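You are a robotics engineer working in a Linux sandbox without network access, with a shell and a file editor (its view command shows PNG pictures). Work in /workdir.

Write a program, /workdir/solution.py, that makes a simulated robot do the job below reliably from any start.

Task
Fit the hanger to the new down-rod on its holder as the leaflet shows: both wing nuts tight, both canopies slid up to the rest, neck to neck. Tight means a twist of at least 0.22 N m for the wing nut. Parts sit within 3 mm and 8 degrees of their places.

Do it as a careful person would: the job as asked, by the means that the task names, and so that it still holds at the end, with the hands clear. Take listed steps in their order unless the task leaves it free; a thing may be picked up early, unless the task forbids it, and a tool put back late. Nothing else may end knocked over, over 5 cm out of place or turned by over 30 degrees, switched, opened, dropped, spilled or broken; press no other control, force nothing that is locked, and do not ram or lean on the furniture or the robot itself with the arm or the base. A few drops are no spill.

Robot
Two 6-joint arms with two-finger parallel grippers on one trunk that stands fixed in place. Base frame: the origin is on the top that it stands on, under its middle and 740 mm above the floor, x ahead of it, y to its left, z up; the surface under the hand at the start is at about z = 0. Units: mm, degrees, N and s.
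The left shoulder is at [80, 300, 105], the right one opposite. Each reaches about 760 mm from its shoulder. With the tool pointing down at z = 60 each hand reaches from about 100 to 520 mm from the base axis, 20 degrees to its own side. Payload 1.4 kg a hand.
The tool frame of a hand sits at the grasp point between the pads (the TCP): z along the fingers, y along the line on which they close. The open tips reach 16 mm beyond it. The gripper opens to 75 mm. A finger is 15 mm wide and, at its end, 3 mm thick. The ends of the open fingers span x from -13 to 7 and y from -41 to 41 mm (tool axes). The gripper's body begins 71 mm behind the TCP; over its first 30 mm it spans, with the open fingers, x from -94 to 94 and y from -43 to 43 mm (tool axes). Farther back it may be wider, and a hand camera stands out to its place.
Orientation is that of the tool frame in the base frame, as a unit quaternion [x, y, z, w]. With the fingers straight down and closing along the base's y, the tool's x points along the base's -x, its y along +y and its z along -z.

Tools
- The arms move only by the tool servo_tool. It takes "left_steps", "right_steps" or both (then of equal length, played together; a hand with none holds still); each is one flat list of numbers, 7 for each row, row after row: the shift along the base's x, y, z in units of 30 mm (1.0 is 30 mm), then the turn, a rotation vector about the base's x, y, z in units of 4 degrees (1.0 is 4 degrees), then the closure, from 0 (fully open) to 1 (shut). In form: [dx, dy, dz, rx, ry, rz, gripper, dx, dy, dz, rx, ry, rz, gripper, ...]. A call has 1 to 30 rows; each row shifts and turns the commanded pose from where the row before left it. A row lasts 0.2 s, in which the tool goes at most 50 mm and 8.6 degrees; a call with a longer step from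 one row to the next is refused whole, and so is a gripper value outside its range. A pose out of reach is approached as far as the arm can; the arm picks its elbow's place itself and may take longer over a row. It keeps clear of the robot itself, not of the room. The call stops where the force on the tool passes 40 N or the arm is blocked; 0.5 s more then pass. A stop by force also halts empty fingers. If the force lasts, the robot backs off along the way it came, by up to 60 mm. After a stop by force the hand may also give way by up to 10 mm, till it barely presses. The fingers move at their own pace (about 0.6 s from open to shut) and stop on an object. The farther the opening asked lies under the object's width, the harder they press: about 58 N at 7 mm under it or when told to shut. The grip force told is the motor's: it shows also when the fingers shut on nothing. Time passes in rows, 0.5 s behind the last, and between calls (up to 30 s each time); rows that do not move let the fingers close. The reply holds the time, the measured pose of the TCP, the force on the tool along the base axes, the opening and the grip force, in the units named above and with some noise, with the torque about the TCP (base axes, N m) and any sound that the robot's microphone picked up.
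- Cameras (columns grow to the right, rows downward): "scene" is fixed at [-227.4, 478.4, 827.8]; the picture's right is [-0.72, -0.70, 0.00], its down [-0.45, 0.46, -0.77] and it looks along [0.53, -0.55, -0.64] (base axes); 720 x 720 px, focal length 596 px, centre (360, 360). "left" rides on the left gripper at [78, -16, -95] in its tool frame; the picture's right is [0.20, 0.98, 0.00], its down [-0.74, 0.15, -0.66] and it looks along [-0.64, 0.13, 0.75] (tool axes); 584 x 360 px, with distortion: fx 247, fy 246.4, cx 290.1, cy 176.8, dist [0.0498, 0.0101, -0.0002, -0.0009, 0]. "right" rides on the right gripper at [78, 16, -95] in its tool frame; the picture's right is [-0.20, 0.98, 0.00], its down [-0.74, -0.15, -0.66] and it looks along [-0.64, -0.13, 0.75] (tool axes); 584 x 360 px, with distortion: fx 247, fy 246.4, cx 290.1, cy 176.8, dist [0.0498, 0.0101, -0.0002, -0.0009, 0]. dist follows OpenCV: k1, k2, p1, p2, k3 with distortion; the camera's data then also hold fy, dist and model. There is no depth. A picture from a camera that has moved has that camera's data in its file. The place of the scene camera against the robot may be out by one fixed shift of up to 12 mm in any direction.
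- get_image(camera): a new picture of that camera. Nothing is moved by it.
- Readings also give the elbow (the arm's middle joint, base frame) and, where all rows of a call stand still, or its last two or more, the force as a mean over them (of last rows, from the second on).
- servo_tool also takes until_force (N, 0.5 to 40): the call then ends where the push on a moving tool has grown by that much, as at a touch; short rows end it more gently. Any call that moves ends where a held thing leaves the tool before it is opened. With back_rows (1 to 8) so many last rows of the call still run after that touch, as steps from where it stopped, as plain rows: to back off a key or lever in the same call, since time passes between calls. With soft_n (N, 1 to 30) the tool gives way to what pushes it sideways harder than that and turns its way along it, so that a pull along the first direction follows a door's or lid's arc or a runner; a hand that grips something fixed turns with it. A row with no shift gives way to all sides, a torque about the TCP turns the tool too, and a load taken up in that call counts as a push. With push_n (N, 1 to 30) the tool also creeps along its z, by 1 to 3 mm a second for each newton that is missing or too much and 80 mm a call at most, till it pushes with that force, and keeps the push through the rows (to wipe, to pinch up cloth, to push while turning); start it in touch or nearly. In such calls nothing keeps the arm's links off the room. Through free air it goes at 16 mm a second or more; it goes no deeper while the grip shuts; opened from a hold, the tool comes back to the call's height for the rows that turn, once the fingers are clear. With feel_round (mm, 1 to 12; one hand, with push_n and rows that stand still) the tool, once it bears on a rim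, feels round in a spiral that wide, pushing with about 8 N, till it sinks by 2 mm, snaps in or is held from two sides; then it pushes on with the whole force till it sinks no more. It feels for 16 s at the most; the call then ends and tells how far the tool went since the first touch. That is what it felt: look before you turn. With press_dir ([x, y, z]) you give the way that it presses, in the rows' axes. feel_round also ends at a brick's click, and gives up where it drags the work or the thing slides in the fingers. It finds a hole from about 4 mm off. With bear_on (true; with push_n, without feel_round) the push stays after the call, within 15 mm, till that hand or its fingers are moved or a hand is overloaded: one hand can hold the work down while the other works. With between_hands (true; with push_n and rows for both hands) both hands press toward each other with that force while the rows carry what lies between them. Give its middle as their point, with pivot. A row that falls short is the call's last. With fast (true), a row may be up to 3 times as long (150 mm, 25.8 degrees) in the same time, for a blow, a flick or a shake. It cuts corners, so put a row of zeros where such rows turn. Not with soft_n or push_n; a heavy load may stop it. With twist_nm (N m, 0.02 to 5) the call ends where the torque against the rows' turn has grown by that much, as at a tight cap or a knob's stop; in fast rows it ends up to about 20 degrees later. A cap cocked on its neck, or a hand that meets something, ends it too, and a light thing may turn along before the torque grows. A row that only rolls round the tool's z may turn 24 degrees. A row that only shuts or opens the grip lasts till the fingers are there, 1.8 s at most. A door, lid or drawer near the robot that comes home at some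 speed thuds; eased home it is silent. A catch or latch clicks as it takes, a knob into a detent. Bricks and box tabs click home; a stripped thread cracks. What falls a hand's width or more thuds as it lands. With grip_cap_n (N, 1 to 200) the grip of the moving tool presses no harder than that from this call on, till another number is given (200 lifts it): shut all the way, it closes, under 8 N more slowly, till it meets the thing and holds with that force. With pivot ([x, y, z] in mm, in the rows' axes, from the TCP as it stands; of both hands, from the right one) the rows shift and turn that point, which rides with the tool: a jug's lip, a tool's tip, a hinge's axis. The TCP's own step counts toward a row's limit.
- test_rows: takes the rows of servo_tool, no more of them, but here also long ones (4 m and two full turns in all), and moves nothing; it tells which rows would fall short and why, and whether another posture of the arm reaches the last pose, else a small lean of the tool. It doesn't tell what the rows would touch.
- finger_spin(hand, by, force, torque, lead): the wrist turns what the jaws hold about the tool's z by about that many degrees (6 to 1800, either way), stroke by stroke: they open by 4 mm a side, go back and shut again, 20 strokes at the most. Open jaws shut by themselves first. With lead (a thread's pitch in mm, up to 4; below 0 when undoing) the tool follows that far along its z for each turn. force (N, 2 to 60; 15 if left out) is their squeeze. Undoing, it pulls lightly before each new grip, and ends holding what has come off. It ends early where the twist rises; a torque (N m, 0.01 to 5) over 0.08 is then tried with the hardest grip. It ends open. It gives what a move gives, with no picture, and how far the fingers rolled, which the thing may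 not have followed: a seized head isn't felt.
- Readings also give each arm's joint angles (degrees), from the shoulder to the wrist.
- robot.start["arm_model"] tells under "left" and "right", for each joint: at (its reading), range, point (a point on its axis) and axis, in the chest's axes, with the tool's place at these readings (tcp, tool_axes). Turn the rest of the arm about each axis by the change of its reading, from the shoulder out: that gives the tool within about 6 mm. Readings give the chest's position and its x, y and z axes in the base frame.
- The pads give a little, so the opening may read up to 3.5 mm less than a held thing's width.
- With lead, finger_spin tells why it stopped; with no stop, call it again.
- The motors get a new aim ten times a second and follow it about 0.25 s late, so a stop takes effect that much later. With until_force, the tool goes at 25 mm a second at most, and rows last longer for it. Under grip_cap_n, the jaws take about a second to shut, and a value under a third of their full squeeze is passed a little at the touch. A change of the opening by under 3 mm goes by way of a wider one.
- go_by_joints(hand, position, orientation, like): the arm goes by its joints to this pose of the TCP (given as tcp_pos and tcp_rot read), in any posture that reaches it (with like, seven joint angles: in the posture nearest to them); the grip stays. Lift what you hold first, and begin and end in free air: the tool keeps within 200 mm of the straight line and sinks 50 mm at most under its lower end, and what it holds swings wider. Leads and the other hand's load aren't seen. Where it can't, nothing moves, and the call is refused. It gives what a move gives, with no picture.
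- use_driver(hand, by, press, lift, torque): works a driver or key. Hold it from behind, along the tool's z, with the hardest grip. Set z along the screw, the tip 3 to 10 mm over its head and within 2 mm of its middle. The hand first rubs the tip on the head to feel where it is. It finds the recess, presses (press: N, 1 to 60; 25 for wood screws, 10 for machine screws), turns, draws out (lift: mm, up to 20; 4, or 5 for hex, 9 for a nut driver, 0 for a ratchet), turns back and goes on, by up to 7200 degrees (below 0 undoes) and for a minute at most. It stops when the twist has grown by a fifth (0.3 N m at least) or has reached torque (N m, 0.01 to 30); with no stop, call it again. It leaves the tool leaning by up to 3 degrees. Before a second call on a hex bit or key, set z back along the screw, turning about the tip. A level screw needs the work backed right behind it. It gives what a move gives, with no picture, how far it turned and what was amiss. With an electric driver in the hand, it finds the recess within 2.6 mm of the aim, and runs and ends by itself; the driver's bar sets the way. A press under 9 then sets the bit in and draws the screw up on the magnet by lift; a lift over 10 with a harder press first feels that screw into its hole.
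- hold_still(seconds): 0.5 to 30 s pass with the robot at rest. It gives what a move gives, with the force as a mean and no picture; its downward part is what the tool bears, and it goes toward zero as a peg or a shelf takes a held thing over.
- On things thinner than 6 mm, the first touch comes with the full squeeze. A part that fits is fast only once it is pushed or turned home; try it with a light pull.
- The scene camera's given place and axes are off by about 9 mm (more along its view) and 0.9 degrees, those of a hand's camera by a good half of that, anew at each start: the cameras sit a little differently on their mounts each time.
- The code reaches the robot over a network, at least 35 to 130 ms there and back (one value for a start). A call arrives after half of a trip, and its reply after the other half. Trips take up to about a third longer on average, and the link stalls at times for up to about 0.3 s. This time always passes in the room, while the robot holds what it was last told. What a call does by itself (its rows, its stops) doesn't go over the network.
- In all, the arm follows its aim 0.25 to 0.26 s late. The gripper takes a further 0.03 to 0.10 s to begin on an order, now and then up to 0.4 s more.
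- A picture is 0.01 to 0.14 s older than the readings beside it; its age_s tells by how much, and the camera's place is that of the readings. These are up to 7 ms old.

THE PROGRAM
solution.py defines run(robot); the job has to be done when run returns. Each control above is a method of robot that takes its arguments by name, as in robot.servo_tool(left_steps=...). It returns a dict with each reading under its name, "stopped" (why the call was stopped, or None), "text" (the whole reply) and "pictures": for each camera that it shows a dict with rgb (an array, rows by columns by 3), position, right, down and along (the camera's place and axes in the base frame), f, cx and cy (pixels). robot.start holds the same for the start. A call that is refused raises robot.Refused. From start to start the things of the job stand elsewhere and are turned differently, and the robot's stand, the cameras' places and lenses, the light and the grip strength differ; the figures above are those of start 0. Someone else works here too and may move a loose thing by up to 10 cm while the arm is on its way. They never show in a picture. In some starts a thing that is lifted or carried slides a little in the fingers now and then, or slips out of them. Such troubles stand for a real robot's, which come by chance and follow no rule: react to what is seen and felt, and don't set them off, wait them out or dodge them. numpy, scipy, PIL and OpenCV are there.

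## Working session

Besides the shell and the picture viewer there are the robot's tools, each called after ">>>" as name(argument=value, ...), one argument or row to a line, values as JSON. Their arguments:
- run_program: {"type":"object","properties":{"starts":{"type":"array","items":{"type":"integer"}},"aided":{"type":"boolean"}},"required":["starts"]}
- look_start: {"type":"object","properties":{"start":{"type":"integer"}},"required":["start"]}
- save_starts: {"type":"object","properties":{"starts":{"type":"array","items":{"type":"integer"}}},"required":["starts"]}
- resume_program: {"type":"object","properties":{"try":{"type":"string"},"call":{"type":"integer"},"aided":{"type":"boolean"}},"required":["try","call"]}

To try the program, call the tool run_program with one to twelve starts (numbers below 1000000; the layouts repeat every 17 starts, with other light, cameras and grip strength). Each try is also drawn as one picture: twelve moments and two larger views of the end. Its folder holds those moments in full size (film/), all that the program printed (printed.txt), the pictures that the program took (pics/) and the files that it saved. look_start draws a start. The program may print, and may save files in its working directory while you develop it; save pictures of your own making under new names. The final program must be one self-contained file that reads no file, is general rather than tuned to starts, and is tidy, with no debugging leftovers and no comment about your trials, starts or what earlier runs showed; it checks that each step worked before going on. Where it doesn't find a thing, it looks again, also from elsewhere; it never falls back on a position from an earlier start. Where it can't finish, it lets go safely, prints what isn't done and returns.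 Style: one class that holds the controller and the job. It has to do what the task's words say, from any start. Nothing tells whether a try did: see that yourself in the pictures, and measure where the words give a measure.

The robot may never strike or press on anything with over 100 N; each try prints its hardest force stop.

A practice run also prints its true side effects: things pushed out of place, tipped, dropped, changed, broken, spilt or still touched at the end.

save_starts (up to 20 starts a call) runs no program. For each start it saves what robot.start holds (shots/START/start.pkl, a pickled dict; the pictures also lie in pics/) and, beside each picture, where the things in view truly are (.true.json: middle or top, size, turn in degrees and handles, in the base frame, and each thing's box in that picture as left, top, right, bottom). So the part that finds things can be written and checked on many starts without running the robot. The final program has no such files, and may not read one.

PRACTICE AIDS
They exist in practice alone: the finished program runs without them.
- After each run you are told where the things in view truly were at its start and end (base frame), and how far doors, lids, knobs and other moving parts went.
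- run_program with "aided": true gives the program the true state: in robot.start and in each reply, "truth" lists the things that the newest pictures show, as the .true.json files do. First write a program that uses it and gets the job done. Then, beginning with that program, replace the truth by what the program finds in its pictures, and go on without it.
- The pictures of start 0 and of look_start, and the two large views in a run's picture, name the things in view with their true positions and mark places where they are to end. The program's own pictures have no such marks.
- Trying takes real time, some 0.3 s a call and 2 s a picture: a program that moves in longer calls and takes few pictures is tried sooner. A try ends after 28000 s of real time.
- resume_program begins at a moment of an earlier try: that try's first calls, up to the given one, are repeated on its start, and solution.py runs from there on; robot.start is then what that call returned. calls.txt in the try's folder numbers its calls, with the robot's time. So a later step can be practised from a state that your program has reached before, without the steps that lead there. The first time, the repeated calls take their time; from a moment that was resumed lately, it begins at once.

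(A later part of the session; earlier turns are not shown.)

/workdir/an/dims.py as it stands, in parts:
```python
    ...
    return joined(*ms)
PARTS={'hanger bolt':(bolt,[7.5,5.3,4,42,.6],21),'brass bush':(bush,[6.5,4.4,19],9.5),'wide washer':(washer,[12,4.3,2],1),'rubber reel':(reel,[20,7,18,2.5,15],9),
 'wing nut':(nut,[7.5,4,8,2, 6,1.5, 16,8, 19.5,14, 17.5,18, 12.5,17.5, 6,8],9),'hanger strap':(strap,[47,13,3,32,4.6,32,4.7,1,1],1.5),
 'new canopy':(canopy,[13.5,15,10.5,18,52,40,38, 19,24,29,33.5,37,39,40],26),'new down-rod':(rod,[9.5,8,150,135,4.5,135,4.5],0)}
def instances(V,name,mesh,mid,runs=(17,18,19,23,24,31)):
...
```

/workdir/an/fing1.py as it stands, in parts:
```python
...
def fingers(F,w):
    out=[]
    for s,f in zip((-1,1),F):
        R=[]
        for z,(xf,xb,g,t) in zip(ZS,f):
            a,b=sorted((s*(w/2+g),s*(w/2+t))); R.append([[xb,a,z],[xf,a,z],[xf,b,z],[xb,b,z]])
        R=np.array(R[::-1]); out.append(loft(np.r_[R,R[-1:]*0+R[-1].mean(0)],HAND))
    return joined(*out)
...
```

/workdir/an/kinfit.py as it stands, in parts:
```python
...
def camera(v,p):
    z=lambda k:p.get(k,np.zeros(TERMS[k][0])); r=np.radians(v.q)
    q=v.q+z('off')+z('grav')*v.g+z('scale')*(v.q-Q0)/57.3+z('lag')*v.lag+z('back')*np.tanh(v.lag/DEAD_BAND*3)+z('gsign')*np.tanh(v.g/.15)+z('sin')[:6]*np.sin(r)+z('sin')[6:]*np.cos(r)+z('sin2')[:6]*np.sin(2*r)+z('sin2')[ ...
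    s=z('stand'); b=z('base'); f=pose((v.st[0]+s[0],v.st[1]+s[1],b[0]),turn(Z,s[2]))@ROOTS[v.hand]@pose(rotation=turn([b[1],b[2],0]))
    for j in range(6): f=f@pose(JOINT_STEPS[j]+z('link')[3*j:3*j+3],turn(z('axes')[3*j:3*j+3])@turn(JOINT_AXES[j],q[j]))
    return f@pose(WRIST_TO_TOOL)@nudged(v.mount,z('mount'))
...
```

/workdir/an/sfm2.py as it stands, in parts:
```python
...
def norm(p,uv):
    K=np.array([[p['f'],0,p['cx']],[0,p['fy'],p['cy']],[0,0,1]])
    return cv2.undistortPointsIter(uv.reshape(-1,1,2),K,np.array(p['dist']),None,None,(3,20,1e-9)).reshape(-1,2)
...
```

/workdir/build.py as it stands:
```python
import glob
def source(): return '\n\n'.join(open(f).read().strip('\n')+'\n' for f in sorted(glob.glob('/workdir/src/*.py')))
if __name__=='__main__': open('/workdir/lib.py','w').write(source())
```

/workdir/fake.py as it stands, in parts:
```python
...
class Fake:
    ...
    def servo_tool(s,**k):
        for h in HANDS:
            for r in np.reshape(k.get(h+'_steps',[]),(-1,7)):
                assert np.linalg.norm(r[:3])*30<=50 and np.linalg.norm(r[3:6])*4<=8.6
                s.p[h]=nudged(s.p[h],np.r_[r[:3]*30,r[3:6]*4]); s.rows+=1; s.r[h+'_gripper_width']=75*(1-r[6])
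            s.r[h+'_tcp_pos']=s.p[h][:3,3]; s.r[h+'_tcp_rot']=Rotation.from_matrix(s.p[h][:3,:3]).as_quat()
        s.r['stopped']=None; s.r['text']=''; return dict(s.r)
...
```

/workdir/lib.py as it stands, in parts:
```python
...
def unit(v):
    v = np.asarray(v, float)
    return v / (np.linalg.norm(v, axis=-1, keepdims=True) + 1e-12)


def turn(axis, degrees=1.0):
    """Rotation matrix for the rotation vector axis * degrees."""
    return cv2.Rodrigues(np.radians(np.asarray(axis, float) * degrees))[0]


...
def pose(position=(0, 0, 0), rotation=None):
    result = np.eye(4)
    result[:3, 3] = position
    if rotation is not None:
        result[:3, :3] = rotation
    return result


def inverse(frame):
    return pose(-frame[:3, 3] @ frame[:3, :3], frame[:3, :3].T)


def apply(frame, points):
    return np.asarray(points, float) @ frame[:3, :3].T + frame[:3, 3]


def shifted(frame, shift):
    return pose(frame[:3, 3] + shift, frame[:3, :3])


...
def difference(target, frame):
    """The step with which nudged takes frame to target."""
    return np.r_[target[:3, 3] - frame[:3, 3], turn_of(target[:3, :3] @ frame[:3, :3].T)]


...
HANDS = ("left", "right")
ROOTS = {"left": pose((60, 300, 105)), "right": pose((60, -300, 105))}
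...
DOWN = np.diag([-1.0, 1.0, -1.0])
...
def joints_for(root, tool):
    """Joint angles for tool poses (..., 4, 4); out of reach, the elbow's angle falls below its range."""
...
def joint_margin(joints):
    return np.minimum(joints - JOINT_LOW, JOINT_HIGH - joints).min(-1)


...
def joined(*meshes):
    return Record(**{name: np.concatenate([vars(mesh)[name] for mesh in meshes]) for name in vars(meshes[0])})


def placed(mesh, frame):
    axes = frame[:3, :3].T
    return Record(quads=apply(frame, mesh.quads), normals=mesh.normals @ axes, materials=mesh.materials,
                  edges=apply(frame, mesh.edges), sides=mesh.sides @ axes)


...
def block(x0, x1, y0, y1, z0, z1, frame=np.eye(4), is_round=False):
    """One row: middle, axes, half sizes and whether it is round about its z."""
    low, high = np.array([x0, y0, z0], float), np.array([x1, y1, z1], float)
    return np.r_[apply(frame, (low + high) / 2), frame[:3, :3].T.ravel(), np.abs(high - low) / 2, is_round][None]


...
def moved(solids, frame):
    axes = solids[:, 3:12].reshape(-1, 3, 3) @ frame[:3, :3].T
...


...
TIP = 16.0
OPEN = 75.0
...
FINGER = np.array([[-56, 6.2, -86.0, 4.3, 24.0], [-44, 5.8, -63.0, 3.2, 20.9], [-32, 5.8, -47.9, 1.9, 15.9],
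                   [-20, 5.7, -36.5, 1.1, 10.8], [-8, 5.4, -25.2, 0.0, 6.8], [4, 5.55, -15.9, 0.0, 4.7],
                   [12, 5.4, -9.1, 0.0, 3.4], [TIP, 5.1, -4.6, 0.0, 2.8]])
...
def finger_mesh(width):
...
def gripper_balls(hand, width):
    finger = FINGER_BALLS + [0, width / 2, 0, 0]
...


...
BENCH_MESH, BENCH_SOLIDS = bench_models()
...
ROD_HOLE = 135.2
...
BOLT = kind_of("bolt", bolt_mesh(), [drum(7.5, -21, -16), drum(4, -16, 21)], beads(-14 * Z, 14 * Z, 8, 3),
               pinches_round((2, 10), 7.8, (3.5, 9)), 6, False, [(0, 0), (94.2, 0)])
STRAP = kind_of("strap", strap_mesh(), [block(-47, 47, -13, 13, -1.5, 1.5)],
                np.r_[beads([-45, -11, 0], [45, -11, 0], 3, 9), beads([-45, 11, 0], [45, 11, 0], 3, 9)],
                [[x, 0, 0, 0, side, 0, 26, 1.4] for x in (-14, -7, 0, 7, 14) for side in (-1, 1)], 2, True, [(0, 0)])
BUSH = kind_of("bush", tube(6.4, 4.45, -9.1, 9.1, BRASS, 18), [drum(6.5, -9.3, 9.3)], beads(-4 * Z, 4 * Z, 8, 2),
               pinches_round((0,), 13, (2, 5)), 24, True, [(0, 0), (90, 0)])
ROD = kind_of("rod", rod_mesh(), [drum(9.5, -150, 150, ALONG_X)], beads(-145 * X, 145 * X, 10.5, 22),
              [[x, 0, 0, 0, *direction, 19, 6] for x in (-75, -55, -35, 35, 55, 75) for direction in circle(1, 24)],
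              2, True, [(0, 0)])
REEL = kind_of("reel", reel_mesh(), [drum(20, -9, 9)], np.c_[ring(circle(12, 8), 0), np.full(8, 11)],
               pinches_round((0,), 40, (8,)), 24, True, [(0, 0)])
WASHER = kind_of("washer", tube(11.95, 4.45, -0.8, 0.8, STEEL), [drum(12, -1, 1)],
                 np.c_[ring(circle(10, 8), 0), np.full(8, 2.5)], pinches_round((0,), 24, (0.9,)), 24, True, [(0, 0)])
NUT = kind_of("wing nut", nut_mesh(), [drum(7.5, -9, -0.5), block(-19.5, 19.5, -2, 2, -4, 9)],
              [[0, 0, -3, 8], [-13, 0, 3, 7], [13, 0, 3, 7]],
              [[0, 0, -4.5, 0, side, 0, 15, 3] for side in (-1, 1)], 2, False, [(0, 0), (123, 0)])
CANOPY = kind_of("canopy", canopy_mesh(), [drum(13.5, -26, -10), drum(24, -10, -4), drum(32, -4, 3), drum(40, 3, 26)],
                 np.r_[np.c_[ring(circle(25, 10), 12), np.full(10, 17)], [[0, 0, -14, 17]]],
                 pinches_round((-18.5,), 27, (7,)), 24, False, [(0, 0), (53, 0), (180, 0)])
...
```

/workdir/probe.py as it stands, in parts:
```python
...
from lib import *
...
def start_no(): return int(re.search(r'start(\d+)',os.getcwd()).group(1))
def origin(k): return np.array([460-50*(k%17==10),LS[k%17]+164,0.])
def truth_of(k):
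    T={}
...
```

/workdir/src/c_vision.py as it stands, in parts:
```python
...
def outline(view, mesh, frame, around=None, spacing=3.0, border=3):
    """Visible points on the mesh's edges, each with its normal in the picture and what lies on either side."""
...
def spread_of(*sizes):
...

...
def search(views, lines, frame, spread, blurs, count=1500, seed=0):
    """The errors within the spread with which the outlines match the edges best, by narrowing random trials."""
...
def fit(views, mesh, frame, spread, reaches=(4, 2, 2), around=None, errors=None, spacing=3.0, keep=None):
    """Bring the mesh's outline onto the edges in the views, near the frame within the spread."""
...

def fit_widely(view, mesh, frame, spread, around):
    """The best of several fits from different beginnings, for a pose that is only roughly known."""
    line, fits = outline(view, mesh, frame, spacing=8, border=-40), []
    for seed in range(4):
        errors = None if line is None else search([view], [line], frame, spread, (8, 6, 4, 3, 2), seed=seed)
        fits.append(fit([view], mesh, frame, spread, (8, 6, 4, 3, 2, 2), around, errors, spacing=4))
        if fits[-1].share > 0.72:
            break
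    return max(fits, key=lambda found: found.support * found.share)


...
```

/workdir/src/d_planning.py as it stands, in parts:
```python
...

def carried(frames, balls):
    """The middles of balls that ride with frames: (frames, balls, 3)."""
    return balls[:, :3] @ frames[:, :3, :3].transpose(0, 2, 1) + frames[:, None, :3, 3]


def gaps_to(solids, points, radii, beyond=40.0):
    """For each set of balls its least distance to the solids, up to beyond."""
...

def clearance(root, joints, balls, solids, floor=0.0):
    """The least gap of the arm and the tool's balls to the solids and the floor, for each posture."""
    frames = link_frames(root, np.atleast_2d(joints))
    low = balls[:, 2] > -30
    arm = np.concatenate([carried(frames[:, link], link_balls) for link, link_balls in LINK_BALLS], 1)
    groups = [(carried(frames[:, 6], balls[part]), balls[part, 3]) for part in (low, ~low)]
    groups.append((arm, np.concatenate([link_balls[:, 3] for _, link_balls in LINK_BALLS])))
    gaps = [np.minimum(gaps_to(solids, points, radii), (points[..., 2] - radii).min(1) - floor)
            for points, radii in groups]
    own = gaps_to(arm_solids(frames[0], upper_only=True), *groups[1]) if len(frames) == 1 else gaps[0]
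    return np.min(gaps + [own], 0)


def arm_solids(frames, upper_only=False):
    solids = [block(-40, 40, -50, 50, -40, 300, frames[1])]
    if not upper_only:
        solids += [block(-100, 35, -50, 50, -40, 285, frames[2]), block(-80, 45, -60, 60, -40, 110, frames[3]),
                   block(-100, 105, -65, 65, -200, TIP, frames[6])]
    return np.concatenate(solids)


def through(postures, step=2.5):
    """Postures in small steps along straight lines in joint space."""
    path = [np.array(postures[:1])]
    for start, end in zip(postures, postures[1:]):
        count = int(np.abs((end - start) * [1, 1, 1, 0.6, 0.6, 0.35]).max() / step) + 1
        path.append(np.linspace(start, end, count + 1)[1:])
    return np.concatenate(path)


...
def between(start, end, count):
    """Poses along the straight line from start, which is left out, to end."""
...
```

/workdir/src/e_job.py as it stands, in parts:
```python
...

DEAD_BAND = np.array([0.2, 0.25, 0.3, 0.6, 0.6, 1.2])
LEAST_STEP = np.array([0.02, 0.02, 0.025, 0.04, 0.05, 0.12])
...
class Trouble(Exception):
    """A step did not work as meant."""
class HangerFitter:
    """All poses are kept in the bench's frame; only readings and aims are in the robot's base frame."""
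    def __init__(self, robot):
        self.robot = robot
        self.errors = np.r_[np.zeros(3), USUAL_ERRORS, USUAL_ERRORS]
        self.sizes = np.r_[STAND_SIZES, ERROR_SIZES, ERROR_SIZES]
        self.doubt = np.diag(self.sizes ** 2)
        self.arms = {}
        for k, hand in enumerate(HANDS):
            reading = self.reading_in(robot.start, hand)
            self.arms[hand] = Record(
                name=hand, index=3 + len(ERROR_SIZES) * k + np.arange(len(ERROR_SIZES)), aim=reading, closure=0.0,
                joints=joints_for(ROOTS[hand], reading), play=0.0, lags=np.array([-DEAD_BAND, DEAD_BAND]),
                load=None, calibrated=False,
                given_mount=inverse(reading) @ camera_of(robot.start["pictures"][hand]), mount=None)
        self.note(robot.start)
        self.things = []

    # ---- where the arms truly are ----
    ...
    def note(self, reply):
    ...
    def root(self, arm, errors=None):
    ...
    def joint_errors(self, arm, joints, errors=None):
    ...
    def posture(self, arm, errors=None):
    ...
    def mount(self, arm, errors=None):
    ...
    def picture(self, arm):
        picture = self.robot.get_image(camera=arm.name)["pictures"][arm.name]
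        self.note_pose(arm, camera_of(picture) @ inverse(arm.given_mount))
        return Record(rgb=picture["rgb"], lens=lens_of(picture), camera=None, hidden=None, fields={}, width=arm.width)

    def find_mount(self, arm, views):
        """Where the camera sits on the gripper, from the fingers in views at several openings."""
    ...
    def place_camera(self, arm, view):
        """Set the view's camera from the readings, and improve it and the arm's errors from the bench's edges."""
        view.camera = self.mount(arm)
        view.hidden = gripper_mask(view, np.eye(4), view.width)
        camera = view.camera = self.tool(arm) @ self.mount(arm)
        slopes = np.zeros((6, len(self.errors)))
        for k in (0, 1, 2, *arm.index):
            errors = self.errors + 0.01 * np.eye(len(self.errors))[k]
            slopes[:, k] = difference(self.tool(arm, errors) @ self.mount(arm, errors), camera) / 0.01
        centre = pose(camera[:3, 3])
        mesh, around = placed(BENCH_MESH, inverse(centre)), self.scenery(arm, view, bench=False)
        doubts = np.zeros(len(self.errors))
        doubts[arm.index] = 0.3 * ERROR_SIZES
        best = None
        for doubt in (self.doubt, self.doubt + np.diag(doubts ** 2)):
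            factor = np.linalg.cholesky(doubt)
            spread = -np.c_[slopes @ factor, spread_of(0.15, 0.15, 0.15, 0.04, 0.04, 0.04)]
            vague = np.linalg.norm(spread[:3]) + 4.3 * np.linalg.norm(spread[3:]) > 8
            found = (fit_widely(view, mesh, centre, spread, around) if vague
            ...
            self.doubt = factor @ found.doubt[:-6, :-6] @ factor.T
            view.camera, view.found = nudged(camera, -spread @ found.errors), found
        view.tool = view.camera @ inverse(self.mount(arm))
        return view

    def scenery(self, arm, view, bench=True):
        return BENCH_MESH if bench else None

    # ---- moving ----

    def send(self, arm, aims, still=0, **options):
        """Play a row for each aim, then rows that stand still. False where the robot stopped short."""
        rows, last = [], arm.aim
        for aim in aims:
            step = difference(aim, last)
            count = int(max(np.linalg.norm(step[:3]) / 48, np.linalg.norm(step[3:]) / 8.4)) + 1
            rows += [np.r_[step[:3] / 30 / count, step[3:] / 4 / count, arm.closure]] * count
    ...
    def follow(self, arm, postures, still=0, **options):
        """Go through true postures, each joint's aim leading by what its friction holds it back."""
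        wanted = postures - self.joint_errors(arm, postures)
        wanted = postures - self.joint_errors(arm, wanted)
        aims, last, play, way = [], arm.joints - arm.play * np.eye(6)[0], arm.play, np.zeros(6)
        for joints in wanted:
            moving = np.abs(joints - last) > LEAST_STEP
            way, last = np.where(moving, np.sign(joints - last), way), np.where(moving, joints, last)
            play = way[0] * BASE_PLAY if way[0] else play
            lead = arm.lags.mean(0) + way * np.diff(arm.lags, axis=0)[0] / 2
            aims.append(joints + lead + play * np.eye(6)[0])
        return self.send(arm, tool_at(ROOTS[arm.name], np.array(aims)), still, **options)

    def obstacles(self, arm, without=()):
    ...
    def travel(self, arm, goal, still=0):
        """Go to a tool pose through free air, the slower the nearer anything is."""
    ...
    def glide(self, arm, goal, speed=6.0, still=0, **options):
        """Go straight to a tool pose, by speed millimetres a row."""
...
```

```bash
cd /workdir
cat >> src/d_planning.py <<'E'


# --------------------------------------------------------------------------
# Grasps
# --------------------------------------------------------------------------

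TILTS = np.arange(-37.5, 45.1, 7.5)


def pad_point(tilt, depth):
    """The point of the pad that lies depth above the finger's lowest point, with the camera tilted down by tilt."""
    aside, _, down = turn(Y, -tilt)
    corners = np.array([[FINGER[-1, 1], 0, TIP], [FINGER[-1, 2], 0, TIP]])
    low, high = corners[np.argsort(-corners @ down)]
    share = min(0.5, 0.45 * depth / max((low - high) @ down, 1e-6))
    return ((low + share * (high - low)) @ aside) * aside + (low @ down - depth) * down


def grasps_of(kind, frame):
    """Tool poses that pinch the part where it lies, with the tilt and the width of each."""
    pinches = kind.pinches[np.abs(kind.pinches[:, 3:6] @ frame[2, :3]) < 0.72]
    points, closing = apply(frame, pinches[:, :3]), pinches[:, 3:6] @ frame[:3, :3].T
    down = unit(closing * closing[:, 2:] - Z)
    tools = np.tile(np.eye(4), (len(TILTS), len(pinches), 1, 1))
    for tool, tilt in zip(tools, TILTS):
        tool[:, :3, :3] = np.stack([np.cross(closing, down), closing, down], -1) @ turn(Y, -tilt)
        pads = {depth: pad_point(tilt, depth) for depth in set(pinches[:, 7])}
        tool[:, :3, 3] = points - np.einsum("nij,nj->ni", tool[:, :3, :3], [pads[depth] for depth in pinches[:, 7]])
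    return tools.reshape(-1, 4, 4), np.repeat(TILTS, len(pinches)), np.tile(pinches[:, 6], len(TILTS))


def all_shifted(frames, shifts):
    frames = np.array(frames)
    frames[..., :3, 3] += shifts
    return frames


def backed(tools, distance):
    """Tool poses drawn back along the fingers."""
    return all_shifted(tools, -distance * tools[..., :3, 2])
E
python - <<'E'
p='/workdir/src/c_vision.py'; s=open(p).read()
s=s.replace('''def fit_widely(''','''def widened(spread, *more):
    """The spread of the sum of independent errors, with six columns at most."""
    axes, sizes, _ = np.linalg.svd(np.hstack([spread, *more]), full_matrices=False)
    return (axes * sizes)[:, sizes > 1e-3]


def seen_from(frame, spread):
    """A spread given in the frame's axes, in the outer axes."""
    return np.r_[frame[:3, :3] @ spread[:3], frame[:3, :3] @ spread[3:]]


def locate(view, kind, frame, spread, around):
    """Fit a part in one view; where its pose is too loosely known for that, search first."""
    loose = np.linalg.norm(spread[:3], 2) + np.radians(np.linalg.norm(spread[3:], 2)) * min(kind.radius, 50) / 2
    loose *= view.lens.focal[0] / np.linalg.norm(frame[:3, 3] - view.camera[:3, 3])
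    errors = None
    if loose > 2.5:
        line = outline(view, kind.mesh, frame, around, spacing=2 + kind.radius / 20)
        if line is not None:
            blurs = (4, 2, 1, 1) if loose > 12 else (2, 1, 1)
            errors = search([view], [line], frame, spread, blurs, int(np.clip(60 * loose, 300, 1200)))
    return fit([view], kind.mesh, frame, spread, (3, 2, 2), around, errors, spacing=2 + kind.radius / 60)


def fit_widely(''')
open(p,'w').write(s)
p='/workdir/src/e_job.py'; s=open(p).read()
s=s.replace("DEAD_BAND = np.array([0.2, 0.25, 0.3, 0.6, 0.6, 1.2])","DEAD_BAND = np.array([0.07, 0.23, 0.16, 0.42, 0.38, 0.45])")
s=s.replace("lags=np.array([-DEAD_BAND, DEAD_BAND]),\n               ","bias=np.zeros(6),\n               ")
s=s.replace("""            lead = arm.lags.mean(0) + way * np.diff(arm.lags, axis=0)[0] / 2
            aims.append(joints + lead + play * np.eye(6)[0])""","""            aims.append(joints + arm.bias + way * DEAD_BAND + play * np.eye(6)[0])""")
s=s.replace("self.scenery(arm, view, bench=False)","self.scenery(bench=False)")
a=s.index("    def scenery"); b=s.index("    # ---- moving")
s=s[:a]+'''    def scenery(self, without=(), bench=True):
        meshes = [placed(thing.kind.mesh, thing.frame) for thing in self.things
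                  if not any(thing is skipped for skipped in without)] + [BENCH_MESH] * bench
        return joined(*meshes) if meshes else None

    def look(self, arm):
        view = self.picture(arm)
        self.carry_along(arm, self.tool(arm))
        self.place_camera(arm, view)
        self.carry_along(arm, view.tool)
        return view

    @staticmethod
    def carry_along(arm, tool):
        if arm.load:
            arm.load.thing.frame = tool @ arm.load.grip

    def calibrate(self):
        """Find the cameras' true mounts from pictures of the fingers at several openings."""
        views = {hand: [] for hand in HANDS}
        for closure in (0.0, 0.5, 0.8, 1.0):
            rows = [0.0] * 6 + [closure]
            self.note(self.robot.servo_tool(left_steps=rows * 3, right_steps=rows * 3))
            for hand, arm in self.arms.items():
                arm.closure = closure
                views[hand].append(self.picture(arm))
        for hand, arm in self.arms.items():
            self.find_mount(arm, views[hand])

'''+s[b:]
s+='''
    def settle(self, arm, goal, way=-Z, tolerance=0.45, tries=8):
        """Bring the tool to a pose, more closely across the way than along it; every move scatters a little."""
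        for attempt in range(tries):
            error = difference(goal, self.tool(arm))[:3]
            along = error @ way
            if np.hypot(np.linalg.norm(error - along * way), along / 2.5) < tolerance * (1 + attempt / 10):
                break
            if not self.glide(arm, goal, still=2):
                raise Trouble("the hand was stopped")
            arm.bias += 0.25 * np.clip(joints_for(self.root(arm), goal) - self.posture(arm), -0.5, 0.5)

    def set_jaws(self, arm, opening, still=2):
        arm.closure = float(np.clip(1 - opening / OPEN, 0, 1))
        self.send(arm, [], still)

    # ---- choosing poses ----

    def reach_costs(self, arm, tools):
        """The postures for tool poses, and a cost that grows as they near the joints' limits."""
        joints = joints_for(self.root(arm), tools)
        margin = joint_margin(joints - self.joint_errors(arm, arm.joints))
        return joints, np.where(margin > 3, np.maximum(14 - margin, 0) ** 2 / 40, np.inf)

    def pose_costs(self, arm, stages, opening, solids, extra=np.zeros((0, 4))):
        """Costs for hands that pass through stages: pairs of tool poses and the gap wanted there."""
        costs, balls = 0, np.r_[gripper_balls(arm.name, opening), extra]
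        stages = [(*self.reach_costs(arm, tools), gap) for tools, gap in stages]
        costs = np.max([cost for _, cost, _ in stages], 0)
        for joints, _, wanted in stages:
            left = np.flatnonzero(np.isfinite(costs))
            if len(left):
                unique, back = np.unique(joints[left].round(2), axis=0, return_inverse=True)
                gaps = clearance(self.root(arm), unique, balls, solids, spare=4.0)[back.ravel()]
                costs[left] += np.where(gaps > 1.2, 3 * np.maximum(1 - gaps / wanted, 0) ** 2, np.inf)
        return costs

    def viewpoint(self, arm, point, near=130, far=190, unlike=(), steep=50, gap=22):
        """A tool pose from which the camera sees the point well, from another side than the directions in unlike."""
        chance, count = self.chance, 4000
        towards = unit(np.c_[chance.uniform(-1, 1, (count, 2)) * np.tan(np.radians(steep)), -np.ones(count)])
        rays = unit(np.c_[chance.uniform(-0.35, 0.35, count), chance.uniform(-0.45, -0.12, count), np.ones(count)])
        frames = []
        for ahead, other in ((towards, chance.normal(size=(count, 3))), (rays, X)):
            aside = unit(np.cross(ahead, other))
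            frames.append(np.stack([aside, np.cross(ahead, aside), ahead], -1))
        cameras, ranges = np.tile(np.eye(4), (count, 1, 1)), chance.uniform(near, far, count)
        cameras[:, :3, :3] = frames[0] @ frames[1].transpose(0, 2, 1)
        cameras[:, :3, 3] = point - towards * ranges[:, None]
        tools = cameras @ inverse(self.mount(arm))
        joints, costs = self.reach_costs(arm, tools)
        costs += np.abs((joints - self.posture(arm)) * [1, 1, 1, 0.6, 0.6, 0.4]).max(1) / 40
        costs += (ranges - near) / 40 + 6 * (1 + towards[:, 2])
        for direction in unlike:
            costs += 8 * np.maximum(1 - np.degrees(np.arccos(np.clip(towards @ direction, -1, 1))) / 35, 0)
        order = np.argsort(costs)[:min(np.isfinite(costs).sum(), 400)]
        balls, solids = self.balls(arm), self.obstacles(arm)
        for batch in np.array_split(order, 8) if len(order) else []:
            if len(batch):
                sight = point - towards[batch, None] * np.linspace(12, near, 25)[:, None]
                free = gaps_to(BENCH_SOLIDS, sight, np.linspace(1, 10, 25)) > 0
                free &= clearance(self.root(arm), joints[batch], balls, solids) > gap
                if free.any():
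                    return tools[batch[free.argmax()]]
        return None

    def plan(self, arm, thing, start, target):
        """The best grasp with which this arm takes the thing from the start to the target, or None."""
        kind, solids = thing.kind, self.obstacles(arm, [thing])
        tools, tilts, widths = grasps_of(kind, start)
        best = None
        for width in set(widths):
            lifted = all_shifted(tools, 2.5 * Z)
            stages = [(lifted, 2.5), (backed(lifted, 8), 8), (backed(tools, 40), 15), (all_shifted(tools, 25 * Z), 10)]
            costs = self.pose_costs(arm, stages, width + 9, solids) + (tilts / 35) ** 2
            able = np.flatnonzero(np.isfinite(costs) & (widths == width))
            if not len(able):
                continue
            holds = inverse(start) @ tools[able]
            goals = np.concatenate([frame @ kind.symmetries for frame in target.frames])
            ends = (goals[:, None] @ holds).reshape(-1, 4, 4)
            lifted = all_shifted(ends, 2.5 * Z)
            stages = [(lifted, 2.5), (backed(lifted, 12), 8), (backed(ends, 40), 15),
                      (all_shifted(ends, -target.way * (target.entry + 18)), 10)]
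            total = self.pose_costs(arm, stages, width + 7, solids)
            sight = unit(np.repeat(goals[:, :3, 3], len(able), 0) - (ends @ self.mount(arm))[:, :3, 3])
            total = (total + target.care * (1 + sight[:, 2]) * 6).reshape(len(goals), -1) + costs[able]
            goal, hold = np.unravel_index(total.argmin(), total.shape)
            if np.isfinite(total.min()) and (best is None or total.min() < best.cost):
                best = Record(arm=arm, cost=total.min(), hold=holds[hold], width=width, tilt=tilts[able[hold]],
                              choice=goal // len(kind.symmetries), symmetry=kind.symmetries[goal % len(kind.symmetries)])
        return best

    # ---- seeing parts closely ----

    def refine(self, thing, view, drift=0.5):
        """Improve a resting thing's pose from a new view; False where it is not seen there."""
        spread = widened(thing.spread, spread_of(drift, drift, drift, 0.1, 0.1, 0.1))
        found = locate(view, thing.kind, thing.frame, spread, self.scenery([thing]))
        self.last = found
        if found.share < 0.3 or found.support < 8:
            return False
        thing.frame, thing.spread = found.frame, widened(found.spread)
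        return True

    def refine_grip(self, arm, view):
        """Measure how the load lies in the fingers, which it may have slid between."""
        load, kind = arm.load, arm.load.thing.kind
        around = joined(self.scenery([load.thing]), placed(finger_mesh(view.width), view.tool))
        frame, fits = view.tool @ load.grip, []
        for slide in (spread_of(0.1, 0.05, 0.1, 0.1, 0.3, 0.1), spread_of(3, 0.3, 3, 1, 7, 1)):
            fits.append(locate(view, kind, frame, seen_from(view.tool, widened(load.spread, slide)), around))
        found = fits[int(fits[1].support > 1.2 * fits[0].support + 3)]
        self.last, self.fits = found, fits
        if found.share < 0.25:
            return False
        load.grip, load.thing.frame = inverse(view.tool) @ found.frame, found.frame
        load.spread = widened(seen_from(inverse(view.tool), found.spread))
        return True

    # ---- picking up and putting in place ----

    def pick(self, thing, plan):
        arm = plan.arm
        arm.closure = 1 - (plan.width + 9) / OPEN
        self.travel(arm, backed(thing.frame @ plan.hold, 40), still=3)
        for distance in (thing.kind.radius / 3 + 5 if thing.kind is not ROD else 15, 0):
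            if not self.refine(thing, self.look(arm)):
                raise Trouble(f"the {thing.kind.name} is not where it was seen")
            grasp = thing.frame @ plan.hold
            self.glide(arm, backed(grasp, min(distance, 16)), still=3)
        self.settle(arm, grasp, tolerance=0.7, tries=3)
        self.set_jaws(arm, 0, still=3)
        if not plan.width - 4.5 < arm.width < plan.width + 1.5:
            raise Trouble(f"the fingers missed the {thing.kind.name}")
        grip = inverse(self.tool(arm)) @ thing.frame
        grip[1, 3] = inverse(plan.hold)[1, 3]
        arm.load = Record(thing=thing, grip=grip, width=plan.width, spread=spread_of(0.7, 0.3, 0.6, 0.7, 1.5, 1.5))
        self.refine_grip(arm, self.look(arm))
        self.glide(arm, shifted(self.tool(arm), 25 * Z))

    def seat(self, arm, target, plan):
        load, way = arm.load, target.way

        def tool_for(depth):
            return shifted(target.frames[plan.choice] @ plan.symmetry, (depth - target.entry) * way) @ inverse(load.grip)

        self.travel(arm, tool_for(-18))
        self.glide(arm, tool_for(-6), still=3)
        for attempt in range(6):
            view = self.look(arm)
            self.refine_grip(arm, view)
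            self.settle(arm, tool_for(-2), way)
            self.glide(arm, tool_for(min(5, target.entry + 1)), speed=1.0, still=2)
            short = difference(tool_for(min(5, target.entry)), self.tool(arm))[:3] @ way
            self.say("try", attempt, short)
            self.look(arm)
            if short < 2:
                break
            self.glide(arm, tool_for(-4), still=3)
        else:
            raise Trouble("it does not go in")
        self.glide(arm, tool_for(target.entry + 0.5), speed=3, still=2)
        self.say("home", difference(tool_for(target.entry), self.tool(arm)))
        self.look(arm)
        self.set_jaws(arm, load.width + 7)
        load.thing.frame = target.frames[plan.choice] @ plan.symmetry
        load.thing.spread, arm.load = spread_of(0.4, 0.4, 0.3, 0.7, 0.7, 1.5), None
        self.glide(arm, backed(self.tool(arm), 40), speed=8, still=3)
        self.refine(load.thing, self.look(arm))
'''
s=s.replace("        self.things = []\n","        self.things, self.chance = [], np.random.default_rng(0)\n")
open(p,'w').write(s)
p='/workdir/src/d_planning.py'; s=open(p).read()
s=s.replace("def clearance(root, joints, balls, solids, floor=0.0):\n    \"\"\"The least gap of the arm and the tool's balls to the solids and the floor, for each posture.\"\"\"","def clearance(root, joints, balls, solids, spare=0.0):\n    \"\"\"The least gap of the arm and the tool's balls to the solids and the table; all but the fingertips keep spare.\"\"\"")
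s=s.replace("(points[..., 2] - radii).min(1) - floor)","(points[..., 2] - radii).min(1))")
s=s.replace("""    own = gaps_to(arm_solids(frames[0], upper_only=True), *groups[1]) if len(frames) == 1 else gaps[0]
    return np.min(gaps + [own], 0)""","""    upper_arm = np.linalg.inv(frames[:, 1]) @ frames[:, 6]
    own = gaps_to(UPPER_ARM, carried(upper_arm, balls[~low]), balls[~low, 3])
    return np.minimum(gaps[0], np.min([*gaps[1:], own], 0) - spare)""")
a=s.index("def arm_solids"); b=s.index("def through")
s=s[:a]+'''def arm_solids(frames):
    return np.concatenate([moved(UPPER_ARM, frames[1]), block(-100, 35, -50, 50, -40, 285, frames[2]),
                           block(-80, 45, -60, 60, -40, 110, frames[3]), block(-100, 105, -65, 65, -200, TIP, frames[6])])


'''+s[b:]
s=s.replace("\n\ndef carried(","\nUPPER_ARM = block(-40, 40, -50, 50, -40, 300)\n\n\ndef carried(",1)
open(p,'w').write(s)
E
python build.py
cat >> probe.py <<'E'
KIND={'hanger bolt':BOLT,'hanger strap':STRAP,'brass bush':BUSH,'new down-rod':ROD,'rubber reel':REEL,'wide washer':WASHER,'wing nut':NUT,'new canopy':CANOPY}
KINDS_BY={k.name:k for k in KIND.values()}
def true_things(k):
    out=[]
    for t in truth_of(k):
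        kind=KIND[t['name']]; plain=t['tilt'] in ((90,) if kind is CANOPY else (0,1))
        out.append(Record(kind=kind,frame=pose(np.array(t['centre'])-origin(k)+[0,0,{ROD:.5}.get(0,0)] if 0 else np.array(t['centre'])-origin(k),turn(Z,t['yaw'])),spread=spread_of(2,2,.7,.5,.5,2),plain=plain,done=False))
    return out
class Counter:
    def __init__(s,robot,n=0): s.r=robot; s.n=n; s.start=robot.start; s.Refused=getattr(robot,'Refused',Exception); s.texts=open('texts.txt','a')
    def __getattr__(s,name):
        def f(**k):
            s.n+=1; r=getattr(s.r,name)(**k)
            if name!='get_image': s.texts.write(f'#{s.n} {name} { {a:(b if "steps" not in a else len(b)//7) for a,b in k.items()} }\n{r.get("text")}\n'); s.texts.flush()
            return r
        return f
class Pk(pickle.Pickler):
    def persistent_id(s,o): return o.name if isinstance(o,Record) and hasattr(o,'pinches') else None
class Unpk(pickle.Unpickler):
    def persistent_load(s,n): return KINDS_BY[n]
def save(o,f):
    with open(f,'wb') as h: Pk(h).dump(o)
def unsave(f):
    with open(f,'rb') as h: return Unpk(h).load()
class Dev(HangerFitter):
    def __init__(s,robot):
        s.logf=open('log.txt','a'); s.t0=time.process_time()
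        if robot.start.get('time_s',0)>0.5:
            src,n=open('/workdir/resume.txt').read().split(); s.__dict__.update(unsave(f'/workdir/runs/{src}/ck{int(n):04d}.pk')); s.robot=Counter(robot,int(n)); s.resumed=True
        else: s.resumed=False; super().__init__(Counter(robot))
    def say(s,*a):
        a=[round(float(x),2) if isinstance(x,(float,np.floating)) else x for x in a]
        print(f'#{s.robot.n} t{s.reply.get("time_s",0):.0f} c{time.process_time()-s.t0:.0f}',*a,file=s.logf,flush=True)
    def checkpoint(s,tag=''):
        d={k:v for k,v in s.__dict__.items() if k not in('robot','logf','t0','resumed','last','fits','views')}; d['reply']={k:v for k,v in s.reply.items() if k!='pictures'}
        save(d,'ck%04d.pk'%s.robot.n); s.say('CHECKPOINT',tag)
    def look(s,arm):
        v=super().look(arm); v.n=s.robot.n; v.hand=arm.name; s.keep(v); s.say('look',arm.name[0],int(v.anchored),v.found.share,int(v.found.total)); return v
    def keep(s,v):
        arm=s.arms[v.hand]
        save(Record(jpg=cv2.imencode('.png',v.rgb)[1],lens=v.lens,camera=v.camera,tool=v.tool,width=v.width,hand=v.hand,n=v.n,anchored=v.anchored,things=s.things,load=arm.load),'v%04d.pk'%v.n)
    def refine(s,thing,view,*a,**k):
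        f=thing.frame; ok=super().refine(thing,view,*a,**k); s.say('  refine',thing.kind.name,ok,s.last.share,int(s.last.total),difference(s.last.frame,f),thing.frame[:3,3]); s.keep(view); return ok
    def refine_grip(s,arm,view,*a,**k):
        f=arm.load.grip; ok=super().refine_grip(arm,view,*a,**k); s.say('  grip',ok,[(round(x.share,2),int(x.total)) for x in s.fits].__repr__().replace('np.float64',''),difference(arm.load.grip,f),'sd',np.linalg.norm(arm.load.spread,axis=1)); s.keep(view); return ok
E
cat > solution.py <<'E'
import sys; sys.path.insert(0,'/workdir')
from probe import *
import traceback
def T(p,entry,R=None,way=-Z): return Record(frames=[pose(p,R)],entry=entry,way=way,care=1)
STEPS=[(BOLT,T((0,0,55.5),5.5)),(BOLT,T((0,-64,55.5),5.5)),(STRAP,T((0,-32,41.5),36.5,turn(Z,90))),(BUSH,T((0,0,52.3),33.5)),
  (ROD,Record(frames=[pose((0,-64-ROD_HOLE,52.5),turn(Z,90))],entry=33.5,way=-Z,care=1)),(REEL,T((0,0,52),19)),(STRAP,T((0,-32,63.5),14.5,turn(Z,90))),(WASHER,T((0,0,66.5),11)),(WASHER,T((0,-64,66.5),11))]
def run(robot):
    s=Dev(robot); k=start_no()
    try:
        if not s.resumed:
            s.errors[:2]=-origin(k)[:2]; s.things=true_things(k); s.calibrate(); s.step=0
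            for a in s.arms.values():
                un=[]
                for p in ((-100,0,0),(-40,-60,20),(-100,-150,0)) if a.name=='left' else ((-150,-400,0),(-100,-280,0),(-50,-450,0)):
                    t=s.viewpoint(a,np.array(p,float),220,300,un,gap=55)
                    if t is None: s.say('no view',p); continue
                    s.travel(a,t,3); v=s.look(a); un.append(unit(p-v.camera[:3,3]))
                if a.name=='left': s.travel(a,pose(np.array([250,400,140])-origin(k),turn(Z,30)@DOWN))
                else: s.travel(a,pose(np.array([200,-480,140])-origin(k),turn(Z,-50)@DOWN))
        while s.step<len(STEPS):
            s.checkpoint(s.step); kind,target=STEPS[s.step]
            plans=[(p,t) for t in s.things if t.kind is kind and not t.done for a in s.arms.values() for p in [s.plan(a,t,t.frame,target)] if p]
            if not plans: s.say('no plan',kind.name); break
            plan,thing=min(plans,key=lambda x:x[0].cost); a=plan.arm; s.say('PLAN',kind.name,a.name,plan.cost,plan.tilt)
            s.travel(a,s.viewpoint(a,thing.frame[:3,3]),3); s.refine(thing,s.look(a))
            s.pick(thing,plan); s.say('picked',a.width); s.seat(a,target,plan); thing.done=True; s.step+=1
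        s.checkpoint('end')
    except Exception: s.say(traceback.format_exc())
E
cat > an/plantest.py <<'E'
from common import *
import os; os.chdir('/workdir/tmp')
import solution,probe,fake
from probe import *
def fitter(k):
    s=HangerFitter(fake.Fake(k)); s.errors[:2]=-origin(k)[:2]; s.things=true_things(k)
    for a in s.arms.values():
        a.mount=a.given_mount; sg=1 if a.name=='left' else -1; a.joints=joints_for(ROOTS[a.name],pose((100,520*sg,140),turn(Z,80*sg)@DOWN))
    return s
if __name__=='__main__':
  for k in map(int,sys.argv[1:]):
    s=fitter(k); out=[]; t0=time.time()
    for kind,target in solution.STEPS:
        c=[t for t in s.things if t.kind is kind and not t.done]
        if not c: out.append(kind.name+' ?'); continue
        plans=[(p,t) for t in c for a in s.arms.values() for p in [s.plan(a,t,t.frame,target)] if p]
        if plans: plan,thing=min(plans,key=lambda x:x[0].cost); out.append(f'{kind.name} {plan.arm.name[0]} {plan.cost:.1f} {plan.tilt:.0f}')
        else: thing=c[0]; out.append(kind.name+' NONE')
        thing.done=True; thing.frame=target.frames[0]
    print(k,'|'.join(out),round(time.time()-t0,1))
E
cd an && python plantest.py 4 5 8 13 0 11
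```

```text
4 bolt l 0.5 -15|bolt l 4.9 38|strap l 1.4 -15|bush l 0.8 -22|rod l 0.7 0|reel l 3.4 22|strap l 5.3 15|washer l 0.6 -22|washer l 0.6 -15 4.1
5 bolt l 0.6 -15|bolt l 0.5 -15|strap l 0.5 -15|bush l 0.8 -22|rod l 3.0 0|reel NONE|strap l 1.3 -30|washer l 0.6 -22|washer l 0.6 -15 5.3
8 bolt l 0.6 -15|bolt l 0.5 -15|strap l 0.5 -15|bush l 0.8 -22|rod r 2.4 -8|reel l 0.6 -22|strap l 2.9 15|washer l 0.6 -22|washer l 0.6 -22 5.5
13 bolt l 0.6 -15|bolt l 0.5 -15|strap l 1.5 -15|bush ?|rod l 0.8 8|reel l 0.6 -22|strap l 2.1 -15|washer l 0.6 -22|washer l 0.6 -15 4.6
0 bolt l 1.2 -30|bolt ?|strap r 2.5 -30|bush l 6.3 -38|rod r 0.5 -15|reel NONE|strap r 3.5 -38|washer l 0.8 -30|washer r 3.1 22 3.0
11 bolt l 0.9 -30|bolt l 5.4 38|strap l 2.0 -22|bush l 1.1 -30|rod r 0.4 -15|reel l 0.9 -30|strap l 3.7 22|washer l 0.9 -30|washer l 1.1 -30 4.2
```

>>> run_program(
  starts=[4,8],
  aided=true,
)

```text
start 4: the program ran to its end; ended at 121 s after 78 calls; force stops 0; side effects: hg bolt is still touched; picture: runs/010_start4/film.png
truly, at the start (base frame, mm): hanger bolt middle [222.0, 381.0, 21.0], turned 122.0 degrees; hanger bolt middle [603.0, 511.0, 21.0], turned 138.0 degrees; hanger strap middle [261.0, 225.0, 2.0], turned -88.0 degrees; new down-rod middle [153.0, 13.0, 9.0], turned 117.0 degrees; brass bush middle [449.0, 486.0, 17.0], turned -31.0 degrees; rubber reel middle [414.0, 303.0, 9.0], turned -94.0 degrees; hanger strap middle [386.0, 67.0, 2.0], turned -66.0 degrees; wide washer middle [309.0, 494.0, 9.0], turned -123.0 degrees; wide washer middle [357.0, 512.0, 9.0], turned -88.0 degrees; new canopy middle [362.0, -3.0, 26.0], turned 28.0 degrees; new canopy middle [412.0, -343.0, 26.0], turned 100.0 degrees; wing nut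 middle [363.0, 583.0, 9.0], turned -101.0 degrees; wing nut middle [401.0, 215.0, 9.0], turned 92.0 degrees; yellow test lead middle [287.0, 700.0, 3.0]; yellow plug middle [399.0, 642.0, 7.0], turned -90.0 degrees; yellow plug middle [399.0, 758.0, 7.0], turned -90.0 degrees
truly, at the end (base frame, mm): hanger bolt middle [460.0, 312.0, 59.0], turned -121.0 degrees; hanger strap middle [261.0, 225.0, 2.0], turned -88.0 degrees; new down-rod middle [153.0, 13.0, 9.0], turned 117.0 degrees; brass bush middle [449.0, 486.0, 17.0], turned -31.0 degrees; rubber reel middle [414.0, 303.0, 9.0], turned -94.0 degrees; hanger strap middle [386.0, 67.0, 2.0], turned -66.0 degrees; wide washer middle [309.0, 494.0, 9.0], turned -123.0 degrees; wide washer middle [357.0, 512.0, 9.0], turned -88.0 degrees; new canopy middle [362.0, -3.0, 26.0], turned 28.0 degrees; new canopy middle [412.0, -343.0, 26.0], turned 100.0 degrees; wing nut middle [363.0, 583.0, 9.0], turned -101.0 degrees; wing nut middle [401.0, 215.0, 9.0], turned 92.0 degrees; hanger leaflet middle [606.0, 150.0, 214.0], turned -90.0 degrees; yellow plug middle [399.0, 642.0, 7.0], turned -90.0 degrees; yellow test lead middle [287.0, 700.0, 3.0]

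start 8: the program ran to its end; ended at 143 s after 111 calls; force stops 0; side effects: hg bolt is still touched; picture: runs/010_start8/film.png
truly, at the start (base frame, mm): hanger bolt middle [373.0, 346.0, 29.0], turned 179.0 degrees; hanger bolt middle [190.0, 194.0, 21.0], turned 144.0 degrees; hanger strap middle [274.0, 205.0, 2.0], turned -107.0 degrees; new down-rod middle [156.0, -71.0, 9.0], turned 85.0 degrees; brass bush middle [228.0, 513.0, 9.0], turned 88.0 degrees; rubber reel middle [396.0, 207.0, 9.0], turned 26.0 degrees; hanger strap middle [326.0, -19.0, 4.0], turned -80.0 degrees; wide washer middle [421.0, 341.0, 9.0], turned -116.0 degrees; wide washer middle [361.0, 387.0, 9.0], turned -63.0 degrees; new canopy middle [428.0, -336.0, 26.0], turned -44.0 degrees; new canopy middle [398.0, -183.0, 26.0], turned 22.0 degrees; wing nut middle [329.0, 495.0, 9.0], turned -56.0 degrees; wing nut middle [593.0, 360.0, 9.0], turned 138.0 degrees; yellow plug middle [399.0, 542.0, 7.0], turned -90.0 degrees; hanger leaflet middle [606.0, 50.0, 214.0], turned -90.0 degrees; yellow test lead middle [287.0, 600.0, 3.0]
truly, at the end (base frame, mm): hanger bolt middle [460.0, 214.0, 60.0], turned 180.0 degrees; hanger bolt middle [462.0, 151.0, 64.0], turned 0.0 degrees; hanger strap middle [274.0, 205.0, 2.0], turned -107.0 degrees; new down-rod middle [156.0, -71.0, 9.0], turned 85.0 degrees; brass bush middle [228.0, 513.0, 9.0], turned 88.0 degrees; rubber reel middle [396.0, 207.0, 9.0], turned 26.0 degrees; hanger strap middle [326.0, -19.0, 4.0], turned -80.0 degrees; wide washer middle [421.0, 341.0, 9.0], turned -116.0 degrees; wide washer middle [361.0, 387.0, 9.0], turned -63.0 degrees; new canopy middle [428.0, -336.0,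 26.0], turned -44.0 degrees; new canopy middle [398.0, -183.0, 26.0], turned 22.0 degrees; wing nut middle [329.0, 495.0, 9.0], turned -56.0 degrees; hanger leaflet middle [606.0, 50.0, 214.0], turned -90.0 degrees; yellow plug middle [399.0, 542.0, 7.0], turned -90.0 degrees
```

```bash
cd /workdir/runs && cut -c1-170 010_start4/log.txt | head -120
```

```text
#12 t6 c5 no view (-100, 0, 0)
#12 t6 c5 no view (-40, -60, 20)
#12 t6 c5 no view (-100, -150, 0)
#13 t13 c5 no view (-150, -400, 0)
#13 t13 c5 no view (-100, -280, 0)
#13 t13 c5 no view (-50, -450, 0)
#14 t16 c6 CHECKPOINT 0
#14 t16 c6 PLAN bolt left 0.53 -15.0
#16 t20 c16 look l 1 0.64 374
#16 t20 c16   refine bolt True 0.51 41 [ 0.42  1.01  0.06 -0.02  0.03  0.07] [-237.58   68.01   21.06]
#18 t35 c19 look l 0 0.69 172
#18 t35 c19   refine bolt True 0.53 38 [-0.06  0.15  0.06  0.02  0.02  0.02] [-237.65   68.16   21.12]
#20 t40 c21 look l 1 0.71 183
#20 t40 c21   refine bolt True 0.6 37 [-0.05 -0.5  -0.1   0.03  0.01  0.02] [-237.69   67.67   21.02]
#23 t46 c22 look l 1 0.7 170
#23 t46 c22   grip True [((0.21), 15), ((0.29), 32)] [ 2.46  0.17  0.53 -0.19 -7.02 -0.21] sd [1.44 0.33 2.45 1.01 1.63 1.71]
#24 t48 c22 picked 6.2
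#28 t58 c24 look l 1 0.87 250
#28 t58 c24   grip True [((0.34), 30), ((0.5), 44)] [ 7.54  0.25  1.72 -0.96  3.99 -0.49] sd [1.58 0.34 2.96 1.01 1.38 1.79]
#31 t66 c24 try 0 5.47
#32 t66 c24 look l 1 0.81 220
#34 t67 c25 look l 1 0.79 223
#34 t67 c25   grip True [((0.36), 48), ((0.54), 34)] [ 0.19 -0.06 -0.53 -0.07  0.19 -0.02] sd [1.41 0.29 2.58 0.8  1.02 1.7 ]
#40 t76 c25 try 1 6.02
#41 t76 c25 look l 1 0.81 222
#43 t78 c25 look l 1 0.81 233
#43 t78 c25   grip True [((0.31), 46), ((0.44), 48)] [ 0.44  0.01  0.03 -0.83  2.22 -0.33] sd [1.86 0.31 3.19 0.89 1.53 1.85]
#48 t86 c26 try 2 5.46
#49 t86 c26 look l 1 0.81 273
#51 t87 c26 look l 1 0.8 268
#51 t87 c26   grip True [((0.41), 49), ((0.55), 30)] [-0.08 -0.03 -0.13 -0.27 -0.18 -0.11] sd [1.7  0.29 2.94 0.79 1.11 1.78]
#53 t91 c26 try 3 5.44
#54 t91 c26 look l 1 0.8 264
#56 t93 c26 look l 1 0.81 276
#56 t93 c27   grip True [((0.13), 39), ((0.51), 30)] [ -4.87  -0.03  -2.64   0.08 -13.98   0.03] sd [2.09 0.36 3.54 1.13 1.27 1.83]
#65 t106 c27 try 4 5.27
#66 t106 c27 look l 1 0.84 387
#68 t108 c27 look l 1 0.8 398
#68 t108 c27   grip True [((0.52), 25), ((0.51), 24)] [ 0.02 -0.    0.06 -0.04 -0.07 -0.13] sd [1.84 0.34 3.1  1.08 1.   1.76]
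#76 t119 c27 try 5 5.5
#77 t119 c28 look l 1 0.87 387
#78 t121 c28 Traceback (most recent call last):
  File "solution.py", line 26, in run
    s.pick(thing,plan); s.say('picked',a.width); s.seat(a,target,plan); thing.done=True; s.step+=1
                                                 ~~~~~~^^^^^^^^^^^^^^^
  File "/workdir/lib.py", line 1299, in seat
    raise Trouble("it does not go in")
lib.Trouble: it does not go in
```

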